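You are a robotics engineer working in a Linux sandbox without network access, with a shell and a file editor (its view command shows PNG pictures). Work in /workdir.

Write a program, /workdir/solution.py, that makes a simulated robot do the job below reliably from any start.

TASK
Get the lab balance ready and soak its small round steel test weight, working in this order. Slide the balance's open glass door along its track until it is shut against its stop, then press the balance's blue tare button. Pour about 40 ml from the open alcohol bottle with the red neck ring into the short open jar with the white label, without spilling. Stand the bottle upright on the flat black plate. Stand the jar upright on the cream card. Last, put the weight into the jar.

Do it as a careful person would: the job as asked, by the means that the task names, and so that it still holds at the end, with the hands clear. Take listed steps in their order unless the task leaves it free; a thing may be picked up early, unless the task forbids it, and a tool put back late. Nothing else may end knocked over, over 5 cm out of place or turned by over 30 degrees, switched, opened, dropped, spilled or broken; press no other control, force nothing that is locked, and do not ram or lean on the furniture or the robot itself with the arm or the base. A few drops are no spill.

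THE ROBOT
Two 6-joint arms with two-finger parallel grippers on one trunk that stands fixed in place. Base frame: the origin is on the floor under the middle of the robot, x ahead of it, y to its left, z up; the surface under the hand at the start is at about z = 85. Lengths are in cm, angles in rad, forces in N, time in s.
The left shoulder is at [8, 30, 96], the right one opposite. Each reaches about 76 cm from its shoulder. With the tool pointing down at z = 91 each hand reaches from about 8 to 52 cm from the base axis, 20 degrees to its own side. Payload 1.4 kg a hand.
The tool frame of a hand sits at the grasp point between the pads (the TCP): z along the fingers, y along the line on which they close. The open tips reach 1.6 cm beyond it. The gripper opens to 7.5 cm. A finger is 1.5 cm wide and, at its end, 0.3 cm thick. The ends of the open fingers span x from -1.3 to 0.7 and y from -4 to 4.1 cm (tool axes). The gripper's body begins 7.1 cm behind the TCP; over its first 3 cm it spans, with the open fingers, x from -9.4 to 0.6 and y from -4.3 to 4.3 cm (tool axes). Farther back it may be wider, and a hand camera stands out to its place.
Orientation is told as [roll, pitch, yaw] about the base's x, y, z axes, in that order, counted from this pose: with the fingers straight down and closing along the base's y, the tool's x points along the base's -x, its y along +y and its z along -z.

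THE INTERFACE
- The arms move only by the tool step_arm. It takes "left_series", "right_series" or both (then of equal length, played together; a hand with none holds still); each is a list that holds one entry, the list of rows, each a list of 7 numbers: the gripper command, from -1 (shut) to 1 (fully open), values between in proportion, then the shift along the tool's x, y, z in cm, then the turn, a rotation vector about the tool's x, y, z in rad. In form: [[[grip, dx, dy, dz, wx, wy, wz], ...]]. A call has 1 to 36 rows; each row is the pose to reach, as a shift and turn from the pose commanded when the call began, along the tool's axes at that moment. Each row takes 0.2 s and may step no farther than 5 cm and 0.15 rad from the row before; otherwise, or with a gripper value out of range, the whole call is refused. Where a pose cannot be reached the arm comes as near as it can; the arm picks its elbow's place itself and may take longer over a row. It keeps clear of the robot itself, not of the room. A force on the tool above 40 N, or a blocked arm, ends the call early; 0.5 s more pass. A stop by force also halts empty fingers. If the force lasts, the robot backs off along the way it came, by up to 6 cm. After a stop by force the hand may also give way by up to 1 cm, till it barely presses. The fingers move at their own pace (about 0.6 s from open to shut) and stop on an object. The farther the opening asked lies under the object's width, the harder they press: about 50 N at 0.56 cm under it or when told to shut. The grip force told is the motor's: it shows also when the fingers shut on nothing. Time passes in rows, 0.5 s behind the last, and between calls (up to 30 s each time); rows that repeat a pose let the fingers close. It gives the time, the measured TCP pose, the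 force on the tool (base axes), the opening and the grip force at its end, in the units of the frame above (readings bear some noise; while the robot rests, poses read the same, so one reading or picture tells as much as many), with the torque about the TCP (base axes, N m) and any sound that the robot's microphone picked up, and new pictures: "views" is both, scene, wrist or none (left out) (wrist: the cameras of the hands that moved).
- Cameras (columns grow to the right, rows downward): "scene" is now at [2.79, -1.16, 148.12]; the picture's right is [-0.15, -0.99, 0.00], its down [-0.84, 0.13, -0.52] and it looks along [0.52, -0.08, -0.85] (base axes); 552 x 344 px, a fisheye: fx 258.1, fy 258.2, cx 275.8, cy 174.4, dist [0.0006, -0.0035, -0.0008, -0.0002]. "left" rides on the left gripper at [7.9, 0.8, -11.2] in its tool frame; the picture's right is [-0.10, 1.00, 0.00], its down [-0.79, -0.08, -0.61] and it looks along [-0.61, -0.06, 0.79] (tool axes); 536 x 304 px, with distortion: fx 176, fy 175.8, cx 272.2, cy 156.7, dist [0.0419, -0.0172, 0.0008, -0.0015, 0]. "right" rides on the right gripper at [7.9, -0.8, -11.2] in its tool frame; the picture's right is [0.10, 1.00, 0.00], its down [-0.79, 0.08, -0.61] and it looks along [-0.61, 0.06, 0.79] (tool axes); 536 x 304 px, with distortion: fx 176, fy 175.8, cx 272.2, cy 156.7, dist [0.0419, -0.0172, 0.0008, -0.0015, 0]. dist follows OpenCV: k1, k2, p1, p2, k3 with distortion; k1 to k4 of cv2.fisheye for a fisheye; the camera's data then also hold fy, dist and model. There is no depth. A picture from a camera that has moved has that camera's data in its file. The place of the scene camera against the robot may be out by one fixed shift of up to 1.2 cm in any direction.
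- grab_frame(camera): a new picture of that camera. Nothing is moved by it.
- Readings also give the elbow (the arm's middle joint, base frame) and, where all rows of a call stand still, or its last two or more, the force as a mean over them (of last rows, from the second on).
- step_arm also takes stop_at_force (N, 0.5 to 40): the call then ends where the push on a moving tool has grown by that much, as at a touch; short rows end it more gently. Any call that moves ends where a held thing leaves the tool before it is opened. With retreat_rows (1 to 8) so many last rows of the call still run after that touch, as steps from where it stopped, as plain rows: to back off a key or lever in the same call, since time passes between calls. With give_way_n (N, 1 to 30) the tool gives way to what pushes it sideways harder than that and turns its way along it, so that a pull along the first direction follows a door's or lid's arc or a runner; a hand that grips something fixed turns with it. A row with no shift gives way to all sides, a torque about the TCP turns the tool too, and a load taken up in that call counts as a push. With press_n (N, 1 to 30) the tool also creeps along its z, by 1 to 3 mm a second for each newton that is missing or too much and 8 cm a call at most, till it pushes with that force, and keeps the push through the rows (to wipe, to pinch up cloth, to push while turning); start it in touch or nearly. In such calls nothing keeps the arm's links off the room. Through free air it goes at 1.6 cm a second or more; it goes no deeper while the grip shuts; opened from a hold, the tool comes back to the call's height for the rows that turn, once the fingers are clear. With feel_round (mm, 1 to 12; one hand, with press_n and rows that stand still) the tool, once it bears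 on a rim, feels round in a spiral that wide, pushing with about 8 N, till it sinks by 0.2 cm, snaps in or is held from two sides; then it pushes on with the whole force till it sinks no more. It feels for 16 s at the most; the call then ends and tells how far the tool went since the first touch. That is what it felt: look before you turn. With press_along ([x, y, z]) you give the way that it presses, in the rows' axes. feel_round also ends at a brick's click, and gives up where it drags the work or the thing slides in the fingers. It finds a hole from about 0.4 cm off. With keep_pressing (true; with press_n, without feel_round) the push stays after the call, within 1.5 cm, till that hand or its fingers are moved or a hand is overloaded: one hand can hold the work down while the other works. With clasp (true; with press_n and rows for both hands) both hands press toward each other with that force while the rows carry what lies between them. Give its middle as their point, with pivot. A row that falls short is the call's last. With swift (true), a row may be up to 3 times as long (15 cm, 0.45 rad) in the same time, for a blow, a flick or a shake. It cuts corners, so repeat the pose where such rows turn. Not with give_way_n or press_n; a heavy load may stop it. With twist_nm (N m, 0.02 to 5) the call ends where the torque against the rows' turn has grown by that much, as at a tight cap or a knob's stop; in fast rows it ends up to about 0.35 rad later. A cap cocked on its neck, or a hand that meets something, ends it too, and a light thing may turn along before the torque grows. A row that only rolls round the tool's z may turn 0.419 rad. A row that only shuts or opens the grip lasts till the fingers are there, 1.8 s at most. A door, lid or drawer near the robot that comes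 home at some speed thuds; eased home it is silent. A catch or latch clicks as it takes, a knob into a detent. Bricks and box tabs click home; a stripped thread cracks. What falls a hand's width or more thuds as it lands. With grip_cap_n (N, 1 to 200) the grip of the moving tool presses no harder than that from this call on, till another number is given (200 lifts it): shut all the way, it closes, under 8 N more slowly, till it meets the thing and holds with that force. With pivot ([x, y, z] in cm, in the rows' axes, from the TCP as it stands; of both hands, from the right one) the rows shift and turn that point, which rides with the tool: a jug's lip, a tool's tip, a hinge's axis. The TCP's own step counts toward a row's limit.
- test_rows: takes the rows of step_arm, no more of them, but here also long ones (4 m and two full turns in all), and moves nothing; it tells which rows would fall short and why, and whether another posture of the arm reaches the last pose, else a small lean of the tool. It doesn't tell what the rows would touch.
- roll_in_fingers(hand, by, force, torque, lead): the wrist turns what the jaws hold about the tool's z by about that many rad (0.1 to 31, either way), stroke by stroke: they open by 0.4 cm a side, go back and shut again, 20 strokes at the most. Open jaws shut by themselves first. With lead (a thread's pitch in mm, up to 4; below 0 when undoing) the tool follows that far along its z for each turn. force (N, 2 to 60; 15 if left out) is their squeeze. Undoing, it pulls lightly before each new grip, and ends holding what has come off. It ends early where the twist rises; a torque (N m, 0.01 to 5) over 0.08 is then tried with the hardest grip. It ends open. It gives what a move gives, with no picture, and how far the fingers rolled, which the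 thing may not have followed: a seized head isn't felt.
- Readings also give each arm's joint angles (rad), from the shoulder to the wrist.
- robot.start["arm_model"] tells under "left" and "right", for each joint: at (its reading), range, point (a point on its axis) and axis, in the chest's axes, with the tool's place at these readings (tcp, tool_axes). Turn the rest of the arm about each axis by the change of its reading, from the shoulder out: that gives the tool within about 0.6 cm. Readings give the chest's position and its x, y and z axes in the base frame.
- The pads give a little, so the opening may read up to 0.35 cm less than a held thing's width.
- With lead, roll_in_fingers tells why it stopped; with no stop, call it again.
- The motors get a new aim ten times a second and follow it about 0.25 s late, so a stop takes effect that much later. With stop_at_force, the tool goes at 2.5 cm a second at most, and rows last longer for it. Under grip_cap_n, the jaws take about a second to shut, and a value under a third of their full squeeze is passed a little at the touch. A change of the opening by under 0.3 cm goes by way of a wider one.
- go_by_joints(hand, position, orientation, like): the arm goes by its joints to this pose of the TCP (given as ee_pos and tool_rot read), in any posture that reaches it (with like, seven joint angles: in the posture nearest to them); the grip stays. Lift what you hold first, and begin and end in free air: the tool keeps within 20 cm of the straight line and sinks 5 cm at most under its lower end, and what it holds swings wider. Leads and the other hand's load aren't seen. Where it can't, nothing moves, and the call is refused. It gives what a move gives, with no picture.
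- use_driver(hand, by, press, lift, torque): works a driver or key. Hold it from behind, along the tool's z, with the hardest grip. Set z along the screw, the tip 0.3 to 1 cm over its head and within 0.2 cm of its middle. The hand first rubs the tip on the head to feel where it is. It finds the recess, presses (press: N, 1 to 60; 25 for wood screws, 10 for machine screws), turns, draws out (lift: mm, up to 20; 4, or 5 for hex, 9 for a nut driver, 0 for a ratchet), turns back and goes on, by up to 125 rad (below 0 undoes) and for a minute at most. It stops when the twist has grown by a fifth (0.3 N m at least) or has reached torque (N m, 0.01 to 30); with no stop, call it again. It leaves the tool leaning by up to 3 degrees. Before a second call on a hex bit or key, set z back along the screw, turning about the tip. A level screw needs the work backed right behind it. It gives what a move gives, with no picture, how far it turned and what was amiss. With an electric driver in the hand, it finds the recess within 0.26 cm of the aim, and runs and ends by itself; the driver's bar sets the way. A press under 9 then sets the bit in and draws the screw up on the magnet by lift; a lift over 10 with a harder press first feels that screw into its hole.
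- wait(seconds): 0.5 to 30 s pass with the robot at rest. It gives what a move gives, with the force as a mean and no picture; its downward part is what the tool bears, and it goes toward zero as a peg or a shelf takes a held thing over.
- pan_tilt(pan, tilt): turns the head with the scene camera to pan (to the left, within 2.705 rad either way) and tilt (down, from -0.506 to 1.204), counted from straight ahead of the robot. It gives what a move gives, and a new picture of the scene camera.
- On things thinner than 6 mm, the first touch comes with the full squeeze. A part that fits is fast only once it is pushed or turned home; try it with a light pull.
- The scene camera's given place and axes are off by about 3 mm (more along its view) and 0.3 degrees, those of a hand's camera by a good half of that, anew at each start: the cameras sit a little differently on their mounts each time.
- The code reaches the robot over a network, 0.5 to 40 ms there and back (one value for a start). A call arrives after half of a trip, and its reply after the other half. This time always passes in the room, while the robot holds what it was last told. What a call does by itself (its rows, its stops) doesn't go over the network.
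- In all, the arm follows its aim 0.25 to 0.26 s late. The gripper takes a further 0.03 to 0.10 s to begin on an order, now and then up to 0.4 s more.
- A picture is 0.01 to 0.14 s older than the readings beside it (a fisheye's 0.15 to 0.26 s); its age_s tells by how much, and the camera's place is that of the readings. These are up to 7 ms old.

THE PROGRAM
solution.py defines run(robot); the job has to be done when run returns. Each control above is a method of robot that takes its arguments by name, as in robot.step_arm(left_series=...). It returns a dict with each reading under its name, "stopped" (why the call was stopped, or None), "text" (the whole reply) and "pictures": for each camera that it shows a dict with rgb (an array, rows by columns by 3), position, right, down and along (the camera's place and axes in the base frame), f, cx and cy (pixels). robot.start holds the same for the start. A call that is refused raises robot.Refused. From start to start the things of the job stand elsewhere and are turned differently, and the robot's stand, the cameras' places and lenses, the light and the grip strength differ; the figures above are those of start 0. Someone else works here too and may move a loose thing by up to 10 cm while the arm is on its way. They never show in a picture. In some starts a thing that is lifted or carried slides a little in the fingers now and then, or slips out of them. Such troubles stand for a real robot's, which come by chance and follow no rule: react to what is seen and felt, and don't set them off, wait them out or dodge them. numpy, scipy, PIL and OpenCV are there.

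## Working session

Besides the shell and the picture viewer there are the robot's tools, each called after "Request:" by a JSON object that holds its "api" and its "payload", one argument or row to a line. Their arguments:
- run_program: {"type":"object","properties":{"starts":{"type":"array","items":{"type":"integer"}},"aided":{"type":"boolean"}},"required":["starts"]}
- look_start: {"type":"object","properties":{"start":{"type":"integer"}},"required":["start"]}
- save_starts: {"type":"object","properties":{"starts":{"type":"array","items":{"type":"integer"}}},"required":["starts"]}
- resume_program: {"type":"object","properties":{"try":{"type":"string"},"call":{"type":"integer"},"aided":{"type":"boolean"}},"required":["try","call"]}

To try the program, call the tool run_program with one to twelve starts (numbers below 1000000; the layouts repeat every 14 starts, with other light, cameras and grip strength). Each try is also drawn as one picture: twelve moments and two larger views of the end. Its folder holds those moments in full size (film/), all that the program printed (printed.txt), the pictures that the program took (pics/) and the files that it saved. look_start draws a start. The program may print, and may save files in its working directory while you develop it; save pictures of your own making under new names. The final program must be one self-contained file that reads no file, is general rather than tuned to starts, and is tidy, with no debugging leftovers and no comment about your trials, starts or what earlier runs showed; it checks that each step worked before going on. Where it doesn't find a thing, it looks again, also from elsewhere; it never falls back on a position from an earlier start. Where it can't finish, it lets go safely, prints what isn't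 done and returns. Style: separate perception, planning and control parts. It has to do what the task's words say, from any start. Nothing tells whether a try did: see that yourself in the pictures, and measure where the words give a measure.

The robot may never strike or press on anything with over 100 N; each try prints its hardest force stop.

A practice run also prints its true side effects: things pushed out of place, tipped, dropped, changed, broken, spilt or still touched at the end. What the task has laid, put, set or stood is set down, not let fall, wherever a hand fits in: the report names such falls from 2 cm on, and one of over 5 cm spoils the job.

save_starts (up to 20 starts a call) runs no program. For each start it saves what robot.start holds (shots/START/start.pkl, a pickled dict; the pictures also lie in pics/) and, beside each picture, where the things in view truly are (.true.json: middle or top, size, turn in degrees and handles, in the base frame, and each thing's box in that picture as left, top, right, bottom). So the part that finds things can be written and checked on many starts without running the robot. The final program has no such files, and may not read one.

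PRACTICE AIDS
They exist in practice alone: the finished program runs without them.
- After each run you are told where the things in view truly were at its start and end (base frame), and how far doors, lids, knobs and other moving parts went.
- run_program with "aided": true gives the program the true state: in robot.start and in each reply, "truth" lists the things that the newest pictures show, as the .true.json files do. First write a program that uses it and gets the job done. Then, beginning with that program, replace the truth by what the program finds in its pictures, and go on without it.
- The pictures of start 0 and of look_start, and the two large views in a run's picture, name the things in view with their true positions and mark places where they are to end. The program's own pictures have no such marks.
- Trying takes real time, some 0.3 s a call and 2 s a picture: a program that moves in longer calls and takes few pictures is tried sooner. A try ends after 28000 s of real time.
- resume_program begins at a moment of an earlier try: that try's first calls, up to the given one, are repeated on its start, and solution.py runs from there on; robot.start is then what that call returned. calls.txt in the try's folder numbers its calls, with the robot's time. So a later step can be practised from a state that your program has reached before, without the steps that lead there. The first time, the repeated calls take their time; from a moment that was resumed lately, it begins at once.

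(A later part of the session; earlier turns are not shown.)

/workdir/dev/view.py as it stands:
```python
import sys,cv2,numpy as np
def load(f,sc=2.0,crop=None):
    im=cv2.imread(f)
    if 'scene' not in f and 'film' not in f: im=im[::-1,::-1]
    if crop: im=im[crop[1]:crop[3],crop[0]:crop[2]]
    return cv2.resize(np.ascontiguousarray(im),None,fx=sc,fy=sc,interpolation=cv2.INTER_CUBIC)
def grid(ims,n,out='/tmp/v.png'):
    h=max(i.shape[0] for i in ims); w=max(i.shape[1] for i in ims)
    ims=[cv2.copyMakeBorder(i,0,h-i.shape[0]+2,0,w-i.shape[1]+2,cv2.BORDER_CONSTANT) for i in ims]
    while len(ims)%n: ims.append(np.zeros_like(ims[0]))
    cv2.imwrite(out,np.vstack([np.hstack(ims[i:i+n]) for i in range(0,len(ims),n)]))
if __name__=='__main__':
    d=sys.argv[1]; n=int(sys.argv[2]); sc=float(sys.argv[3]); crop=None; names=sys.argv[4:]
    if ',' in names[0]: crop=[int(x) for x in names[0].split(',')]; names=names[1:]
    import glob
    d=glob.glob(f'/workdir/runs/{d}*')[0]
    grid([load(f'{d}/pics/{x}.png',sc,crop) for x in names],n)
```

Request:
{"api": "run_program", "payload": {
  "starts": [175,176,177,179,180,181,182,183,184,185,186,187],
  "aided": false
}}

```text
start 175: the program ran to its end; ended at 358 s after 251 calls; force stops 0; side effects: none; picture: runs/042_start175/film.png
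truly, at the start (base frame, cm): lab balance side door middle [75.1, -14.1, 104.2], slid to 10.8 (shut 0.0, open 10.8); lab balance tare button middle [67.4, 7.6, 91.1], slid to -0.0 (shut 0.0, open 0.2); alcohol bottle middle [59.5, -27.9, 91.4], turned 87.0 degrees; nozzle tip jar middle [48.1, 3.0, 89.4], turned -170.0 degrees; black shim plate middle [50.1, -29.6, 85.1], turned 47.0 degrees; lot card middle [51.3, -14.5, 85.0], turned -106.0 degrees; test weight middle [51.2, 16.9, 86.8], turned 105.0 degrees; lab beaker middle [61.0, -40.0, 89.7], turned -90.0 degrees; nozzle tip middle [55.0, -52.0, 86.5], turned -90.0 degrees; pre-inked stamp middle [55.0, 55.0, 88.7], turned -90.0 degrees; nozzle tip middle [55.0, -55.0, 86.5], turned -90.0 degrees; nozzle tip middle [55.0, -58.0, 86.5], turned -90.0 degrees; nozzle tip middle [55.0, -61.0, 86.5], turned -90.0 degrees; curing box cord middle [75.8, 29.4, 85.8]; sponge middle [66.0, -56.0, 86.6]; curing box plug middle [80.8, 25.0, 90.2], turned -90.0 degrees
truly, at the end (base frame, cm): lab balance side door middle [69.7, -4.8, 104.2], slid to 0.0 (shut 0.0, open 10.8); alcohol bottle middle [50.6, -29.7, 91.7], turned 85.0 degrees; nozzle tip jar middle [51.4, -14.6, 89.4], turned 178.0 degrees; black shim plate middle [50.1, -29.6, 85.1], turned 47.0 degrees; lot card middle [51.4, -14.6, 85.0], turned -106.0 degrees; test weight middle [51.9, -15.0, 86.6], turned 48.0 degrees; pre-inked stamp middle [55.0, 55.0, 88.7], turned -90.0 degrees; nozzle tip middle [55.0, -52.0, 86.5], turned -90.0 degrees
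truly, parts that move: lab balance side door slides from 0 (shut) to 108 (open) mm: 108 at the start, -0 to 108 on the way, 0 at the end; lab balance tare button slides from 0 (shut) to 2 (open) mm: -0 at the start, -0 to 2 on the way, -0 at the end; white print button slides from 0 (shut) to 4 (open) mm: -0 at the start, -0 to -0 on the way, -0 at the end; printer power switch turns from 0 (shut) to 90 (open) degrees: 90 at the start, 90 to 90 on the way, 90 at the end; purple start button slides from 0 (shut) to 4 (open) mm: -0 at the start, -0 to -0 on the way, -0 at the end; curing box drawer slides from 0 (shut) to 160 (open) mm: 0 at the start, 0 to 0 on the way, 0 at the end

start 176: the program ran to its end; ended at 377 s after 254 calls; force stops 0; side effects: none; picture: runs/042_start176/film.png
truly, at the start (base frame, cm): lab balance side door middle [75.1, 0.9, 104.2], slid to 10.8 (shut 0.0, open 10.8); alcohol bottle middle [65.8, -11.1, 91.4], turned -122.0 degrees; nozzle tip jar middle [53.9, 18.6, 89.4], turned -47.0 degrees; black shim plate middle [50.7, -13.8, 85.1], turned -32.0 degrees; lot card middle [50.1, 7.3, 85.0], turned -157.0 degrees; lab beaker middle [61.0, -25.0, 89.7], turned -90.0 degrees; nozzle tip middle [55.0, -46.0, 86.5], turned -90.0 degrees; sponge middle [66.0, -41.0, 86.6]; curing box cord middle [75.8, 44.4, 85.8]; lid middle [80.0, -25.0, 85.8], turned -90.0 degrees; curing box plug middle [80.8, 40.0, 90.2], turned -90.0 degrees; balance pan middle [78.6, 15.2, 94.3], turned -150.0 degrees; pre-inked stamp middle [55.0, 70.0, 88.7], turned -90.0 degrees; lab balance middle [77.3, 17.5, 100.5], turned -150.0 degrees
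truly, at the end (base frame, cm): lab balance side door middle [69.7, 10.2, 104.2], slid to 0.0 (shut 0.0, open 10.8); lab balance tare button middle [67.4, 22.6, 91.1], slid to -0.0 (shut 0.0, open 0.2); alcohol bottle middle [51.1, -13.8, 91.7], turned -112.0 degrees; nozzle tip jar middle [49.2, 7.6, 89.4], turned -70.0 degrees; black shim plate middle [50.7, -13.8, 85.1], turned -32.0 degrees; lot card middle [50.3, 7.4, 85.0], turned -157.0 degrees; test weight middle [48.8, 7.4, 87.2], turned -113.0 degrees; nozzle tip middle [55.0, -46.0, 86.5], turned -90.0 degrees; nozzle tip middle [55.0, -43.0, 86.5], turned -90.0 degrees; nozzle tip middle [55.0, -40.0, 86.5], turned -90.0 degrees; nozzle tip middle [55.0, -37.0, 86.5], turned -90.0 degrees; pre-inked stamp middle [55.0, 70.0, 88.7], turned -90.0 degrees
truly, parts that move: lab balance side door slides from 0 (shut) to 108 (open) mm: 108 at the start, -0 to 108 on the way, 0 at the end; white print button slides from 0 (shut) to 4 (open) mm: -0 at the start, -0 to -0 on the way, -0 at the end; printer power switch turns from 0 (shut) to 90 (open) degrees: 90 at the start, 90 to 90 on the way, 90 at the end; lab balance tare button slides from 0 (shut) to 2 (open) mm: -0 at the start, -0 to 2 on the way, -0 at the end; purple start button slides from 0 (shut) to 4 (open) mm: -0 at the start, -0 to -0 on the way, -0 at the end; curing box drawer slides from 0 (shut) to 160 (open) mm: 0 at the start, 0 to 0 on the way, 0 at the end

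start 177: the program ran to its end; ended at 299 s after 202 calls; force stops 0; side effects: none; picture: runs/042_start177/film.png
truly, at the start (base frame, cm): lab balance side door middle [70.1, 0.9, 104.2], slid to 10.8 (shut 0.0, open 10.8); alcohol bottle middle [60.2, -9.1, 91.4], turned -13.0 degrees; nozzle tip jar middle [50.3, 20.7, 89.4], turned 7.0 degrees; black shim plate middle [58.7, -3.0, 85.1], turned -155.0 degrees; lot card middle [45.7, 9.3, 85.0], turned -4.0 degrees; test weight middle [50.8, 32.0, 86.8], turned -88.0 degrees; nozzle tip middle [50.0, -43.0, 86.5], turned -90.0 degrees; lab beaker middle [56.0, -25.0, 89.7], turned -90.0 degrees; nozzle tip middle [50.0, -46.0, 86.5], turned -90.0 degrees; sponge middle [61.0, -41.0, 86.6]; curing box cord middle [70.8, 44.4, 85.8]; lid middle [75.0, -25.0, 85.8], turned -90.0 degrees; curing box plug middle [75.8, 40.0, 90.2], turned -90.0 degrees; balance pan middle [73.6, 15.2, 94.3], turned -150.0 degrees; lab balance middle [72.3, 17.5, 100.5], turned -150.0 degrees; degreaser spray bottle middle [77.0, -47.0, 96.2], turned 110.0 degrees
truly, at the end (base frame, cm): lab balance side door middle [64.7, 10.2, 104.2], slid to 0.0 (shut 0.0, open 10.8); lab balance tare button middle [62.4, 22.6, 91.1], slid to -0.0 (shut 0.0, open 0.2); alcohol bottle middle [59.2, -3.0, 91.7], turned -9.0 degrees; nozzle tip jar middle [45.8, 9.4, 89.4], turned -10.0 degrees; black shim plate middle [58.7, -3.0, 85.1], turned -155.0 degrees; lot card middle [45.7, 9.4, 85.0], turned -4.0 degrees; test weight middle [45.7, 10.2, 87.2], turned -128.0 degrees; nozzle tip middle [50.0, -46.0, 86.5], turned -90.0 degrees; nozzle tip middle [50.0, -43.0, 86.5], turned -90.0 degrees; nozzle tip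 middle [50.0, -40.0, 86.5], turned -90.0 degrees; nozzle tip middle [50.0, -37.0, 86.5], turned -90.0 degrees; pre-inked stamp middle [50.0, 70.0, 88.7], turned -90.0 degrees
truly, parts that move: lab balance side door slides from 0 (shut) to 108 (open) mm: 108 at the start, -0 to 108 on the way, 0 at the end; white print button slides from 0 (shut) to 4 (open) mm: -0 at the start, -0 to -0 on the way, -0 at the end; printer power switch turns from 0 (shut) to 90 (open) degrees: 90 at the start, 90 to 90 on the way, 90 at the end; lab balance tare button slides from 0 (shut) to 2 (open) mm: -0 at the start, -0 to 2 on the way, -0 at the end; purple start button slides from 0 (shut) to 4 (open) mm: -0 at the start, -0 to -0 on the way, -0 at the end; curing box drawer slides from 0 (shut) to 160 (open) mm: 0 at the start, 0 to 0 on the way, 0 at the end

start 179: the program ran to its end; ended at 318 s after 226 calls; force stops 0; side effects: none; picture: runs/042_start179/film.png
truly, at the start (base frame, cm): lab balance side door middle [75.1, 5.9, 104.2], slid to 10.8 (shut 0.0, open 10.8); alcohol bottle middle [66.1, -10.3, 91.4], turned 131.0 degrees; nozzle tip jar middle [51.0, 25.3, 89.4], turned 151.0 degrees; black shim plate middle [49.0, -12.5, 85.1], turned -36.0 degrees; lot card middle [52.2, 9.5, 85.0], turned 175.0 degrees; test weight middle [50.8, 46.0, 86.8], turned 51.0 degrees; nozzle tip middle [55.0, -32.0, 86.5], turned -90.0 degrees; nozzle tip middle [55.0, -35.0, 86.5], turned -90.0 degrees; nozzle tip middle [55.0, -38.0, 86.5], turned -90.0 degrees; nozzle tip middle [55.0, -41.0, 86.5], turned -90.0 degrees; lab beaker middle [61.0, -20.0, 89.7], turned -90.0 degrees; sponge middle [66.0, -36.0, 86.6]; lid middle [80.0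, -20.0, 85.8], turned -90.0 degrees; degreaser spray bottle middle [82.0, -42.0, 96.2], turned 110.0 degrees
truly, at the end (base frame, cm): lab balance side door middle [69.7, 15.2, 104.2], slid to 0.0 (shut 0.0, open 10.8); lab balance tare button middle [67.4, 27.6, 91.1], slid to -0.0 (shut 0.0, open 0.2); alcohol bottle middle [49.1, -12.8, 91.7], turned 120.0 degrees; nozzle tip jar middle [52.4, 9.4, 89.4], turned 133.0 degrees; black shim plate middle [49.0, -12.5, 85.1], turned -36.0 degrees; lot card middle [52.3, 9.4, 85.0], turned 175.0 degrees; test weight middle [52.0, 9.5, 87.2], turned 8.0 degrees; nozzle tip middle [55.0, -41.0, 86.5], turned -90.0 degrees; nozzle tip middle [55.0, -38.0, 86.5], turned -90.0 degrees; nozzle tip middle [55.0, -35.0, 86.5], turned -90.0 degrees; nozzle tip middle [55.0, -32.0, 86.5], turned -90.0 degrees
truly, parts that move: lab balance side door slides from 0 (shut) to 108 (open) mm: 108 at the start, -0 to 108 on the way, 0 at the end; lab balance tare button slides from 0 (shut) to 2 (open) mm: -0 at the start, -0 to 2 on the way, -0 at the end; printer power switch turns from 0 (shut) to 90 (open) degrees: 90 at the start, 90 to 90 on the way, 90 at the end; white print button slides from 0 (shut) to 4 (open) mm: -0 at the start, -0 to -0 on the way, -0 at the end; curing box drawer slides from 0 (shut) to 160 (open) mm: 0 at the start, 0 to 0 on the way, 0 at the end; curing time dial turns from 0 (shut) to 180 (open) degrees: 0 at the start, 0 to 0 on the way, 0 at the end

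start 180: the program ran to its end; ended at 342 s after 235 calls; force stops 0; side effects: none; picture: runs/042_start180/film.png
truly, at the start (base frame, cm): lab balance side door middle [80.1, -9.1, 104.2], slid to 10.8 (shut 0.0, open 10.8); lab balance tare button middle [72.4, 12.6, 91.1], slid to -0.0 (shut 0.0, open 0.2); alcohol bottle middle [71.2, -21.9, 91.4], turned 10.0 degrees; nozzle tip jar middle [55.4, 14.3, 89.4], turned -89.0 degrees; black shim plate middle [57.9, -22.6, 85.1], turned 172.0 degrees; lot card middle [58.4, -2.8, 85.0], turned -107.0 degrees; test weight middle [61.5, 26.0, 86.8], turned 177.0 degrees; lab beaker middle [66.0, -35.0, 89.7], turned -90.0 degrees; nozzle tip middle [60.0, -50.0, 86.5], turned -90.0 degrees; nozzle tip middle [60.0, -53.0, 86.5], turned -90.0 degrees; nozzle tip middle [60.0, -56.0, 86.5], turned -90.0 degrees; pre-inked stamp middle [60.0, 60.0, 88.7], turned -90.0 degrees; sponge middle [71.0, -51.0, 86.6]; curing box cord middle [80.8, 34.4, 85.8]
truly, at the end (base frame, cm): lab balance side door middle [74.7, 0.2, 104.2], slid to 0.0 (shut 0.0, open 10.8); lab balance tare button middle [72.4, 12.6, 91.1], slid to -0.0 (shut 0.0, open 0.2); alcohol bottle middle [58.2, -22.6, 91.7], turned 11.0 degrees; nozzle tip jar middle [58.3, -2.8, 89.4], turned -105.0 degrees; black shim plate middle [57.9, -22.6, 85.1], turned 172.0 degrees; lot card middle [58.4, -2.8, 85.0], turned -107.0 degrees; test weight middle [58.6, -3.0, 87.2], turned 149.0 degrees
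truly, parts that move: lab balance side door slides from 0 (shut) to 108 (open) mm: 108 at the start, -0 to 108 on the way, 0 at the end; lab balance tare button slides from 0 (shut) to 2 (open) mm: -0 at the start, -0 to 2 on the way, -0 at the end; printer power switch turns from 0 (shut) to 90 (open) degrees: 90 at the start, 90 to 90 on the way, 90 at the end; white print button slides from 0 (shut) to 4 (open) mm: -0 at the start, -0 to -0 on the way, -0 at the end; purple start button slides from 0 (shut) to 4 (open) mm: -0 at the start, -0 to -0 on the way, -0 at the end; curing box drawer slides from 0 (shut) to 160 (open) mm: 0 at the start, 0 to 0 on the way, 0 at the end; curing time dial turns from 0 (shut) to 180 (open) degrees: 0 at the start, 0 to 0 on the way, 0 at the end

start 181: the program ran to its end; ended at 292 s after 207 calls; force stops 0; side effects: none; picture: runs/042_start181/film.png
truly, at the start (base frame, cm): lab balance side door middle [57.3, -56.0, 104.2], slid to 10.8 (shut 0.0, open 10.8); alcohol bottle middle [43.6, -53.7, 91.4], turned -134.0 degrees; nozzle tip jar middle [53.8, -30.8, 89.4], turned 108.0 degrees; black shim plate middle [32.3, -49.3, 85.1], turned 0.0 degrees; lot card middle [40.2, -39.8, 85.0], turned 173.0 degrees; test weight middle [63.4, -10.3, 86.8], turned -179.0 degrees; balance pan middle [69.8, -48.3, 94.3], turned 165.0 degrees; lab beaker middle [29.0, -64.3, 89.7], turned -135.0 degrees; lab balance middle [70.5, -45.8, 100.5], turned 165.0 degrees
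truly, at the end (base frame, cm): lab balance side door middle [60.1, -45.6, 104.2], slid to 0.0 (shut 0.0, open 10.8); lab balance tare button middle [67.2, -35.2, 91.1], slid to -0.0 (shut 0.0, open 0.2); alcohol bottle middle [32.7, -49.7, 91.7], turned -156.0 degrees; nozzle tip jar middle [40.3, -39.7, 89.4], turned 85.0 degrees; black shim plate middle [32.3, -49.3, 85.1], turned 0.0 degrees; lot card middle [40.2, -39.8, 85.0], turned 173.0 degrees; test weight middle [40.4, -39.8, 87.2], turned 146.0 degrees; lab beaker middle [29.0, -64.3, 89.7], turned -135.0 degrees; nozzle tip middle [16.3, -68.6, 86.5], turned -135.0 degrees; nozzle tip middle [14.1, -70.7, 86.5], turned -135.0 degrees; nozzle tip middle [12.0, -72.8, 86.5], turned -135.0 degrees; nozzle tip middle [9.9, -75.0, 86.5], turned -135.0 degrees; sponge middle [21.2, -79.2, 86.6]; lid middle [42.4, -77.8, 85.8], turned -135.0 degrees; white print button middle [54.8, -71.1, 96.6], slid to -0.0 (shut 0.0, open 0.4); degreaser spray bottle middle [28.3, -94.8, 96.2], turned 65.0 degrees
truly, parts that move: lab balance side door slides from 0 (shut) to 108 (open) mm: 108 at the start, -0 to 108 on the way, 0 at the end; white print button slides from 0 (shut) to 4 (open) mm: -0 at the start, -0 to -0 on the way, -0 at the end; printer power switch turns from 0 (shut) to 90 (open) degrees: 90 at the start, 90 to 90 on the way, 90 at the end; lab balance tare button slides from 0 (shut) to 2 (open) mm: -0 at the start, -0 to 2 on the way, -0 at the end; curing box drawer slides from 0 (shut) to 160 (open) mm: 0 at the start, 0 to 0 on the way, 0 at the end

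start 182: the program ran to its end; ended at 351 s after 249 calls; force stops 0; side effects: none; picture: runs/042_start182/film.png
truly, at the start (base frame, cm): lab balance side door middle [70.1, 0.9, 104.2], slid to 10.8 (shut 0.0, open 10.8); alcohol bottle middle [55.9, -15.9, 91.4], turned 14.0 degrees; nozzle tip jar middle [49.6, 17.3, 89.4], turned -38.0 degrees; black shim plate middle [48.3, -8.5, 85.1], turned -114.0 degrees; lot card middle [45.3, 6.9, 85.0], turned -70.0 degrees; test weight middle [43.1, 34.9, 86.8], turned 108.0 degrees; lab beaker middle [56.0, -25.0, 89.7], turned -90.0 degrees; nozzle tip middle [50.0, -46.0, 86.5], turned -90.0 degrees; sponge middle [61.0, -41.0, 86.6]; curing box cord middle [70.8, 44.4, 85.8]; lid middle [75.0, -25.0, 85.8], turned -90.0 degrees; curing box plug middle [75.8, 40.0, 90.2], turned -90.0 degrees; balance pan middle [73.6, 15.2, 94.3], turned -150.0 degrees; lab balance middle [72.3, 17.5, 100.5], turned -150.0 degrees; degreaser spray bottle middle [77.0, -47.0, 96.2], turned 110.0 degrees; pre-inked stamp middle [50.0, 70.0, 88.7], turned -90.0 degrees
truly, at the end (base frame, cm): lab balance side door middle [64.7, 10.2, 104.2], slid to 0.0 (shut 0.0, open 10.8); lab balance tare button middle [62.4, 22.6, 91.1], slid to -0.0 (shut 0.0, open 0.2); alcohol bottle middle [48.6, -8.7, 91.7], turned 31.0 degrees; nozzle tip jar middle [45.4, 6.8, 89.4], turned -47.0 degrees; black shim plate middle [48.3, -8.5, 85.1], turned -114.0 degrees; lot card middle [45.3, 6.9, 85.0], turned -70.0 degrees; test weight middle [45.3, 6.8, 87.2], turned 70.0 degrees; nozzle tip middle [50.0, -46.0, 86.5], turned -90.0 degrees; nozzle tip middle [50.0, -43.0, 86.5], turned -90.0 degrees; nozzle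 tip middle [50.0, -40.0, 86.5], turned -90.0 degrees; nozzle tip middle [50.0, -37.0, 86.5], turned -90.0 degrees; pre-inked stamp middle [50.0, 70.0, 88.7], turned -90.0 degrees
truly, parts that move: lab balance side door slides from 0 (shut) to 108 (open) mm: 108 at the start, -0 to 108 on the way, 0 at the end; white print button slides from 0 (shut) to 4 (open) mm: -0 at the start, -0 to -0 on the way, -0 at the end; printer power switch turns from 0 (shut) to 90 (open) degrees: 90 at the start, 90 to 90 on the way, 90 at the end; lab balance tare button slides from 0 (shut) to 2 (open) mm: -0 at the start, -0 to 2 on the way, -0 at the end; purple start button slides from 0 (shut) to 4 (open) mm: -0 at the start, -0 to -0 on the way, -0 at the end; curing box drawer slides from 0 (shut) to 160 (open) mm: 0 at the start, 0 to 0 on the way, 0 at the end

start 183: the program ran to its end; ended at 333 s after 237 calls; force stops 0; side effects: none; picture: runs/042_start183/film.png
truly, at the start (base frame, cm): lab balance side door middle [75.1, -4.1, 104.2], slid to 10.8 (shut 0.0, open 10.8); alcohol bottle middle [66.4, -15.8, 91.4], turned 99.0 degrees; nozzle tip jar middle [58.0, 14.0, 89.4], turned -90.0 degrees; black shim plate middle [51.9, -16.8, 85.1], turned -112.0 degrees; lot card middle [48.7, 9.3, 85.0], turned -80.0 degrees; test weight middle [50.7, 29.8, 86.8], turned -45.0 degrees; lab beaker middle [61.0, -30.0, 89.7], turned -90.0 degrees; nozzle tip middle [55.0, -51.0, 86.5], turned -90.0 degrees; sponge middle [66.0, -46.0, 86.6]; curing box cord middle [75.8, 39.4, 85.8]; pre-inked stamp middle [55.0, 65.0, 88.7], turned -90.0 degrees; curing box plug middle [80.8, 35.0, 90.2], turned -90.0 degrees; lid middle [80.0,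 -30.0, 85.8], turned -90.0 degrees; balance pan middle [78.6, 10.2, 94.3], turned -150.0 degrees
truly, at the end (base frame, cm): lab balance side door middle [69.7, 5.2, 104.2], slid to 0.0 (shut 0.0, open 10.8); lab balance tare button middle [67.4, 17.6, 91.1], slid to -0.0 (shut 0.0, open 0.2); alcohol bottle middle [52.2, -16.8, 91.7], turned 101.0 degrees; nozzle tip jar middle [48.8, 9.4, 89.4], turned -88.0 degrees; black shim plate middle [51.9, -16.8, 85.1], turned -112.0 degrees; lot card middle [48.7, 9.3, 85.0], turned -80.0 degrees; test weight middle [48.3, 8.3, 87.2], turned -70.0 degrees; nozzle tip middle [55.0, -51.0, 86.5], turned -90.0 degrees; nozzle tip middle [55.0, -48.0, 86.5], turned -90.0 degrees; nozzle tip middle [55.0, -45.0, 86.5], turned -90.0 degrees; nozzle tip middle [55.0, -42.0, 86.5], turned -90.0 degrees; pre-inked stamp middle [55.0, 65.0, 88.7], turned -90.0 degrees
truly, parts that move: lab balance side door slides from 0 (shut) to 108 (open) mm: 108 at the start, -0 to 108 on the way, 0 at the end; white print button slides from 0 (shut) to 4 (open) mm: -0 at the start, -0 to -0 on the way, -0 at the end; printer power switch turns from 0 (shut) to 90 (open) degrees: 90 at the start, 90 to 90 on the way, 90 at the end; lab balance tare button slides from 0 (shut) to 2 (open) mm: -0 at the start, -0 to 2 on the way, -0 at the end; purple start button slides from 0 (shut) to 4 (open) mm: -0 at the start, -0 to -0 on the way, -0 at the end; curing box drawer slides from 0 (shut) to 160 (open) mm: 0 at the start, 0 to 0 on the way, 0 at the end

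start 184: the program ran to its end; ended at 356 s after 248 calls; force stops 0; side effects: none; picture: runs/042_start184/film.png
truly, at the start (base frame, cm): lab balance side door middle [75.1, -9.1, 104.2], slid to 10.8 (shut 0.0, open 10.8); lab balance tare button middle [67.4, 12.6, 91.1], slid to -0.0 (shut 0.0, open 0.2); alcohol bottle middle [66.1, -24.0, 91.4], turned -95.0 degrees; nozzle tip jar middle [51.5, 14.0, 89.4], turned -101.0 degrees; black shim plate middle [56.1, -25.7, 85.1], turned -171.0 degrees; lot card middle [50.4, -4.1, 85.0], turned 5.0 degrees; test weight middle [53.5, 26.1, 86.8], turned -176.0 degrees; lab beaker middle [61.0, -35.0, 89.7], turned -90.0 degrees; nozzle tip middle [55.0, -50.0, 86.5], turned -90.0 degrees; nozzle tip middle [55.0, -53.0, 86.5], turned -90.0 degrees; nozzle tip middle [55.0, -56.0, 86.5], turned -90.0 degrees; pre-inked stamp middle [55.0, 60.0, 88.7], turned -90.0 degrees; sponge middle [66.0, -51.0, 86.6]; curing box cord middle [75.8, 34.4, 85.8]; curing box plug middle [80.8, 30.0, 90.2], turned -90.0 degrees; lid middle [80.0, -35.0, 85.8], turned -90.0 degrees
truly, at the end (base frame, cm): lab balance side door middle [69.7, 0.2, 104.2], slid to 0.0 (shut 0.0, open 10.8); lab balance tare button middle [67.4, 12.6, 91.1], slid to -0.0 (shut 0.0, open 0.2); alcohol bottle middle [56.6, -25.8, 91.7], turned -80.0 degrees; nozzle tip jar middle [50.7, -4.3, 89.4], turned -113.0 degrees; black shim plate middle [56.1, -25.7, 85.1], turned -171.0 degrees; lot card middle [50.4, -4.1, 85.0], turned 5.0 degrees; test weight middle [50.4, -3.8, 87.2], turned 152.0 degrees; pre-inked stamp middle [55.0, 60.0, 88.7], turned -90.0 degrees; nozzle tip middle [55.0, -50.0, 86.5], turned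 -90.0 degrees; nozzle tip middle [55.0, -53.0, 86.5], turned -90.0 degrees; nozzle tip middle [55.0, -47.0, 86.5], turned -90.0 degrees
truly, parts that move: lab balance side door slides from 0 (shut) to 108 (open) mm: 108 at the start, -0 to 108 on the way, 0 at the end; lab balance tare button slides from 0 (shut) to 2 (open) mm: -0 at the start, -0 to 2 on the way, -0 at the end; white print button slides from 0 (shut) to 4 (open) mm: -0 at the start, -0 to -0 on the way, -0 at the end; printer power switch turns from 0 (shut) to 90 (open) degrees: 90 at the start, 90 to 90 on the way, 90 at the end; purple start button slides from 0 (shut) to 4 (open) mm: -0 at the start, -0 to -0 on the way, -0 at the end; curing box drawer slides from 0 (shut) to 160 (open) mm: 0 at the start, 0 to 0 on the way, 0 at the end; curing time dial turns from 0 (shut) to 180 (open) degrees: 0 at the start, 0 to 0 on the way, 0 at the end

start 185: the program ran to its end; ended at 320 s after 224 calls; force stops 0; side effects: none; picture: runs/042_start185/film.png
truly, at the start (base frame, cm): lab balance side door middle [70.1, 0.9, 104.2], slid to 10.8 (shut 0.0, open 10.8); alcohol bottle middle [48.9, -6.6, 91.4], turned 63.0 degrees; nozzle tip jar middle [45.5, 17.4, 89.4], turned -99.0 degrees; black shim plate middle [45.4, -20.8, 85.1], turned -138.0 degrees; lot card middle [45.1, 5.7, 85.0], turned 50.0 degrees; test weight middle [43.7, 37.2, 86.8], turned -104.0 degrees; nozzle tip middle [50.0, -43.0, 86.5], turned -90.0 degrees; lab beaker middle [56.0, -25.0, 89.7], turned -90.0 degrees; nozzle tip middle [50.0, -46.0, 86.5], turned -90.0 degrees; sponge middle [61.0, -41.0, 86.6]; curing box cord middle [70.8, 44.4, 85.8]; lid middle [75.0, -25.0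, 85.8], turned -90.0 degrees; curing box plug middle [75.8, 40.0, 90.2], turned -90.0 degrees; balance pan middle [73.6, 15.2, 94.3], turned -150.0 degrees; lab balance middle [72.3, 17.5, 100.5], turned -150.0 degrees; degreaser spray bottle middle [77.0, -47.0, 96.2], turned 110.0 degrees
truly, at the end (base frame, cm): lab balance side door middle [64.7, 10.2, 104.2], slid to 0.0 (shut 0.0, open 10.8); lab balance tare button middle [62.4, 22.6, 91.1], slid to -0.0 (shut 0.0, open 0.2); alcohol bottle middle [45.9, -20.7, 91.7], turned 48.0 degrees; nozzle tip jar middle [45.3, 5.7, 89.4], turned -114.0 degrees; black shim plate middle [45.4, -20.8, 85.1], turned -138.0 degrees; lot card middle [45.1, 5.7, 85.0], turned 50.0 degrees; test weight middle [44.8, 5.6, 87.2], turned -146.0 degrees; nozzle tip middle [50.0, -46.0, 86.5], turned -90.0 degrees; nozzle tip middle [50.0, -43.0, 86.5], turned -90.0 degrees; nozzle tip middle [50.0, -40.0, 86.5], turned -90.0 degrees; nozzle tip middle [50.0, -37.0, 86.5], turned -90.0 degrees; pre-inked stamp middle [50.0, 70.0, 88.7], turned -90.0 degrees
truly, parts that move: lab balance side door slides from 0 (shut) to 108 (open) mm: 108 at the start, -0 to 108 on the way, 0 at the end; white print button slides from 0 (shut) to 4 (open) mm: -0 at the start, -0 to -0 on the way, -0 at the end; printer power switch turns from 0 (shut) to 90 (open) degrees: 90 at the start, 90 to 90 on the way, 90 at the end; lab balance tare button slides from 0 (shut) to 2 (open) mm: -0 at the start, -0 to 2 on the way, -0 at the end; purple start button slides from 0 (shut) to 4 (open) mm: -0 at the start, -0 to -0 on the way, -0 at the end; curing box drawer slides from 0 (shut) to 160 (open) mm: 0 at the start, 0 to 0 on the way, 0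 at the end

start 186: the program ran to its end; ended at 316 s after 222 calls; force stops 0; side effects: none; picture: runs/042_start186/film.png
truly, at the start (base frame, cm): lab balance side door middle [75.1, 5.9, 104.2], slid to 10.8 (shut 0.0, open 10.8); alcohol bottle middle [63.8, -10.8, 91.4], turned -30.0 degrees; nozzle tip jar middle [50.5, 32.3, 89.4], turned -52.0 degrees; black shim plate middle [56.5, -4.2, 85.1], turned -155.0 degrees; lot card middle [50.4, 7.2, 85.0], turned 175.0 degrees; nozzle tip middle [55.0, -32.0, 86.5], turned -90.0 degrees; nozzle tip middle [55.0, -35.0, 86.5], turned -90.0 degrees; nozzle tip middle [55.0, -38.0, 86.5], turned -90.0 degrees; lab beaker middle [61.0, -20.0, 89.7], turned -90.0 degrees; sponge middle [66.0, -36.0, 86.6]; lid middle [80.0, -20.0, 85.8], turned -90.0 degrees; degreaser spray bottle middle [82.0, -42.0, 96.2], turned 110.0 degrees
truly, at the end (base frame, cm): lab balance side door middle [69.7, 15.2, 104.2], slid to 0.0 (shut 0.0, open 10.8); lab balance tare button middle [67.4, 27.6, 91.1], slid to -0.0 (shut 0.0, open 0.2); alcohol bottle middle [56.9, -4.5, 91.7], turned -28.0 degrees; nozzle tip jar middle [50.4, 7.3, 89.4], turned -82.0 degrees; black shim plate middle [56.5, -4.2, 85.1], turned -155.0 degrees; lot card middle [50.4, 7.2, 85.0], turned 175.0 degrees; test weight middle [50.4, 7.4, 87.2], turned -131.0 degrees; nozzle tip middle [55.0, -41.0, 86.5], turned -90.0 degrees; nozzle tip middle [55.0, -38.0, 86.5], turned -90.0 degrees; nozzle tip middle [55.0, -35.0, 86.5], turned -90.0 degrees
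truly, parts that move: lab balance side door slides from 0 (shut) to 108 (open) mm: 108 at the start, -0 to 108 on the way, 0 at the end; lab balance tare button slides from 0 (shut) to 2 (open) mm: -0 at the start, -0 to 2 on the way, -0 at the end; white print button slides from 0 (shut) to 4 (open) mm: -0 at the start, -0 to -0 on the way, -0 at the end; printer power switch turns from 0 (shut) to 90 (open) degrees: 90 at the start, 90 to 90 on the way, 90 at the end; curing box drawer slides from 0 (shut) to 160 (open) mm: 0 at the start, 0 to 0 on the way, 0 at the end; purple start button slides from 0 (shut) to 4 (open) mm: -0 at the start, -0 to -0 on the way, -0 at the end

start 187: the program ran to its end; ended at 311 s after 209 calls; force stops 0; side effects: none; picture: runs/042_start187/film.png
truly, at the start (base frame, cm): lab balance side door middle [75.1, -4.1, 104.2], slid to 10.8 (shut 0.0, open 10.8); lab balance tare button middle [67.4, 17.6, 91.1], slid to -0.0 (shut 0.0, open 0.2); alcohol bottle middle [66.3, -16.6, 91.4], turned 157.0 degrees; nozzle tip jar middle [53.7, 11.8, 89.4], turned 158.0 degrees; black shim plate middle [56.2, -20.2, 85.1], turned 154.0 degrees; lot card middle [55.0, 2.0, 85.0], turned -90.0 degrees; test weight middle [49.4, 26.0, 86.8], turned 64.0 degrees; lab beaker middle [61.0, -30.0, 89.7], turned -90.0 degrees; nozzle tip middle [55.0, -48.0, 86.5], turned -90.0 degrees; nozzle tip middle [55.0, -51.0, 86.5], turned -90.0 degrees; sponge middle [66.0, -46.0, 86.6]; curing box cord middle [75.8, 39.4, 85.8]; pre-inked stamp middle [55.0, 65.0, 88.7], turned -90.0 degrees; lid middle [80.0, -30.0, 85.8], turned -90.0 degrees; curing box plug middle [80.8, 35.0, 90.2], turned -90.0 degrees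; balance pan middle [78.6, 10.2, 94.3], turned -150.0 degrees
truly, at the end (base frame, cm): lab balance side door middle [69.7, 5.2, 104.2], slid to 0.0 (shut 0.0, open 10.8); lab balance tare button middle [67.4, 17.6, 91.1], slid to -0.0 (shut 0.0, open 0.2); alcohol bottle middle [56.7, -20.4, 91.7], turned 163.0 degrees; nozzle tip jar middle [54.8, 2.1, 89.4], turned 149.0 degrees; black shim plate middle [56.2, -20.2, 85.1], turned 154.0 degrees; lot card middle [55.0, 2.0, 85.0], turned -90.0 degrees; test weight middle [55.3, 1.1, 87.2], turned 40.0 degrees; nozzle tip middle [55.0, -51.0, 86.5], turned -90.0 degrees; nozzle tip middle [55.0, -48.0, 86.5], turned -90.0 degrees; nozzle tip middle [55.0, -45.0, 86.5], turned -90.0 degrees; nozzle tip middle [55.0, -42.0, 86.5], turned -90.0 degrees; pre-inked stamp middle [55.0, 65.0, 88.7], turned -90.0 degrees
truly, parts that move: lab balance side door slides from 0 (shut) to 108 (open) mm: 108 at the start, -0 to 108 on the way, 0 at the end; lab balance tare button slides from 0 (shut) to 2 (open) mm: -0 at the start, -0 to 2 on the way, -0 at the end; printer power switch turns from 0 (shut) to 90 (open) degrees: 90 at the start, 90 to 90 on the way, 90 at the end; white print button slides from 0 (shut) to 4 (open) mm: -0 at the start, -0 to -0 on the way, -0 at the end; purple start button slides from 0 (shut) to 4 (open) mm: -0 at the start, -0 to -0 on the way, -0 at the end; curing box drawer slides from 0 (shut) to 160 (open) mm: 0 at the start, 0 to 0 on the way, 0 at the end
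```

```bash
cd /workdir; for d in runs/042_start*; do echo "$d pan_tilt=$(grep -c pan_tilt $d/calls.txt) waits=$(grep -c wait $d/calls.txt) printed=[$(cat $d/printed.txt | head -5)]"; done; cd dev; export MALLOC_TRIM_THRESHOLD_=1000000000 MALLOC_MMAP_THRESHOLD_=1000000000; python3 lv5.py 042 175:50.6,-29.7 176:51.1,-13.8 177:59.2,-3.0 179:49.1,-12.8 180:58.2,-22.6 181:32.7,-49.7 182:48.6,-8.7 183:52.2,-16.8 184:56.6,-25.8 185:45.9,-20.7 186:56.9,-4.5 187:56.7,-20.4; python3 -c "
import cv2; a=cv2.imread('/tmp/v.png'); cv2.imwrite('/tmp/v1.png',cv2.resize(a,None,fx=1.5,fy=1.5,interpolation=cv2.INTER_CUBIC))"; cat P.py
```

```text
runs/042_start175 pan_tilt=2 waits=1 printed=[]
runs/042_start176 pan_tilt=8 waits=2 printed=[]
runs/042_start177 pan_tilt=2 waits=1 printed=[]
runs/042_start179 pan_tilt=3 waits=1 printed=[]
runs/042_start180 pan_tilt=2 waits=1 printed=[]
runs/042_start181 pan_tilt=2 waits=1 printed=[]
runs/042_start182 pan_tilt=3 waits=1 printed=[]
runs/042_start183 pan_tilt=2 waits=1 printed=[]
runs/042_start184 pan_tilt=2 waits=1 printed=[]
runs/042_start185 pan_tilt=2 waits=1 printed=[]
runs/042_start186 pan_tilt=3 waits=1 printed=[]
runs/042_start187 pan_tilt=2 waits=1 printed=[]
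175 165 0.74 | 176 179 0.58 | 177 148 0.62 | 179 none
180 178 0.75 | 181 184 0.60 | 182 168 0.79 | 183 181 0.76 | 184 175 0.70 | 185 154 0.76 | 186 157 0.55 | 187 158 0.80 | # P.py RUN ncols scale first last : the raw pics of a clean run -> /tmp/v.png
import sys,glob,os,cv2,json,numpy as np
from view import grid
d=glob.glob('/workdir/runs/'+sys.argv[1])[0]; sc=float(sys.argv[3]); ims=[]
for f in sorted(glob.glob(d+'/pics/*.png')):
    b=os.path.basename(f); i=int(b[:3])
    if int(sys.argv[4])<=i<=int(sys.argv[5]):
        im=cv2.imread(f); im=im if 'scene' in b else im[::-1,::-1]
        im=cv2.resize(np.ascontiguousarray(im),None,fx=sc,fy=sc,interpolation=cv2.INTER_CUBIC)
        cv2.putText(im,b[:-4]+' '+str(np.round(json.load(open(f[:-3]+'json'))['position'],0)),(4,14),0,.45,(0,255,255),1,cv2.LINE_AA); ims.append(im)
grid(ims,int(sys.argv[2]))
```

View /tmp/v1.png

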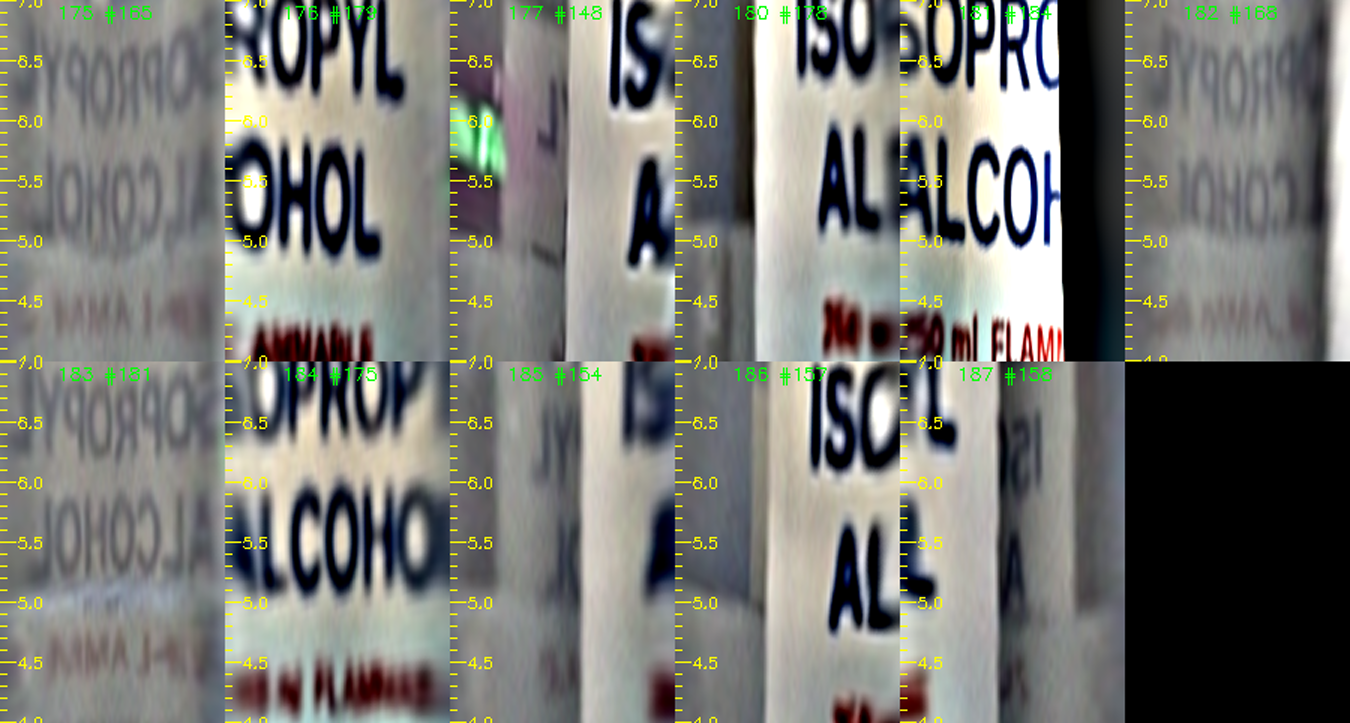

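View /workdir/runs/042_start175/film.png

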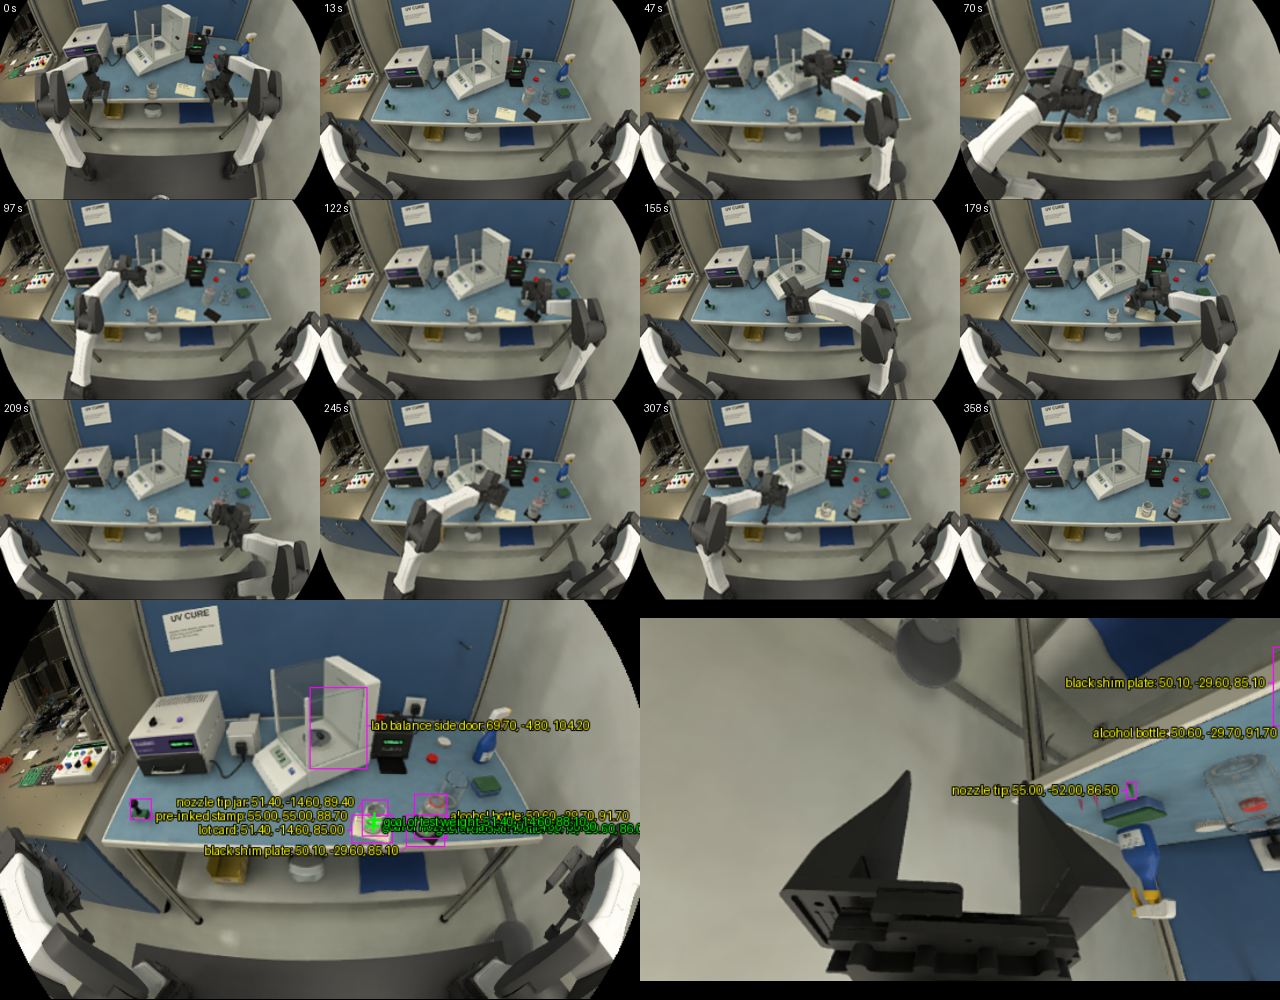

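```bash
cd /workdir; for s in 041_start165 041_start167 042_start176 042_start179 042_start182 042_start186; do echo "$s: $(grep -E 'pan_tilt|wait' runs/$s/calls.txt | tr '\n' ';') total $(wc -l < runs/$s/calls.txt)"; done; for d in runs/041_start* runs/042_start*; do echo "$(basename $d): $(ls $d/pics | grep scene.png | cut -c1-3 | tr '\n' ' ')"; done; cd dev; python3 lv6.py 042 176:51.1,-13.8 179:49.1,-12.8 181:32.7,-49.7 184:56.6,-25.8
```

```text
041_start165: 5 12.3 s pan_tilt;6 13.5 s pan_tilt;116 173.9 s wait;193 269.7 s pan_tilt; total 248
041_start167: 5 12.3 s pan_tilt;6 13.7 s pan_tilt;44 85.1 s pan_tilt;82 137.5 s wait; total 198
042_start176: 5 12.1 s pan_tilt;6 13.2 s pan_tilt;121 187.9 s wait;181 270.1 s pan_tilt;182 271.6 s pan_tilt;183 273.3 s pan_tilt;184 274.9 s pan_tilt;185 276.2 s pan_tilt;209 310.1 s wait;212 318.0 s pan_tilt; total 254
042_start179: 5 12.2 s pan_tilt;6 13.4 s pan_tilt;103 158.5 s wait;179 252.8 s pan_tilt; total 226
042_start182: 5 12.1 s pan_tilt;6 13.2 s pan_tilt;116 179.1 s wait;173 252.5 s pan_tilt; total 249
042_start186: 5 12.3 s pan_tilt;6 13.5 s pan_tilt;101 159.8 s wait;135 202.0 s pan_tilt; total 222
041_start162: 000 007 008 086 132 166 173 180 186 197 239 261 289 
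041_start163: 000 007 008 074 108 130 142 167 204 246 
041_start165: 000 007 008 068 107 130 142 154 161 166 177 219 221 242 279 
041_start166: 000 007 008 082 155 164 171 176 187 237 278 
041_start167: 000 007 008 054 057 058 096 106 116 121 132 170 195 198 229 
041_start168: 000 007 008 065 096 119 133 148 160 198 202 220 255 
041_start169: 000 007 008 070 143 150 157 163 174 219 271 
041_start170: 000 007 008 069 124 133 142 149 155 166 214 218 262 
041_start171: 000 007 008 086 128 140 149 156 162 172 214 236 263 
041_start172: 000 007 008 064 099 121 130 139 151 162 211 244 270 
041_start173: 000 007 008 069 129 134 143 148 155 161 172 208 251 
041_start174: 000 007 008 075 132 141 146 149 160 207 265 
042_start175: 000 007 008 072 098 119 124 136 143 150 155 166 217 221 283 
042_start176: 000 007 008 068 114 150 157 164 169 180 211 212 213 214 215 218 238 243 288 
042_start177: 000 007 008 065 095 116 128 149 189 234 
042_start179: 000 007 008 055 096 128 140 147 152 164 204 206 232 257 
042_start180: 000 007 008 077 108 148 157 164 170 179 227 268 
042_start181: 000 007 008 060 109 121 131 136 152 191 216 238 
042_start182: 000 007 008 069 111 132 143 157 169 202 203 235 239 255 283 
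042_start183: 000 007 008 079 152 159 166 171 182 225 272 
042_start184: 000 007 008 081 112 135 146 153 160 165 176 214 280 
042_start185: 000 007 008 072 114 123 132 139 144 155 201 223 254 
042_start186: 000 007 008 053 091 115 127 147 158 160 161 205 226 253 
042_start187: 000 007 008 076 120 129 134 141 147 159 195 199 239 
```

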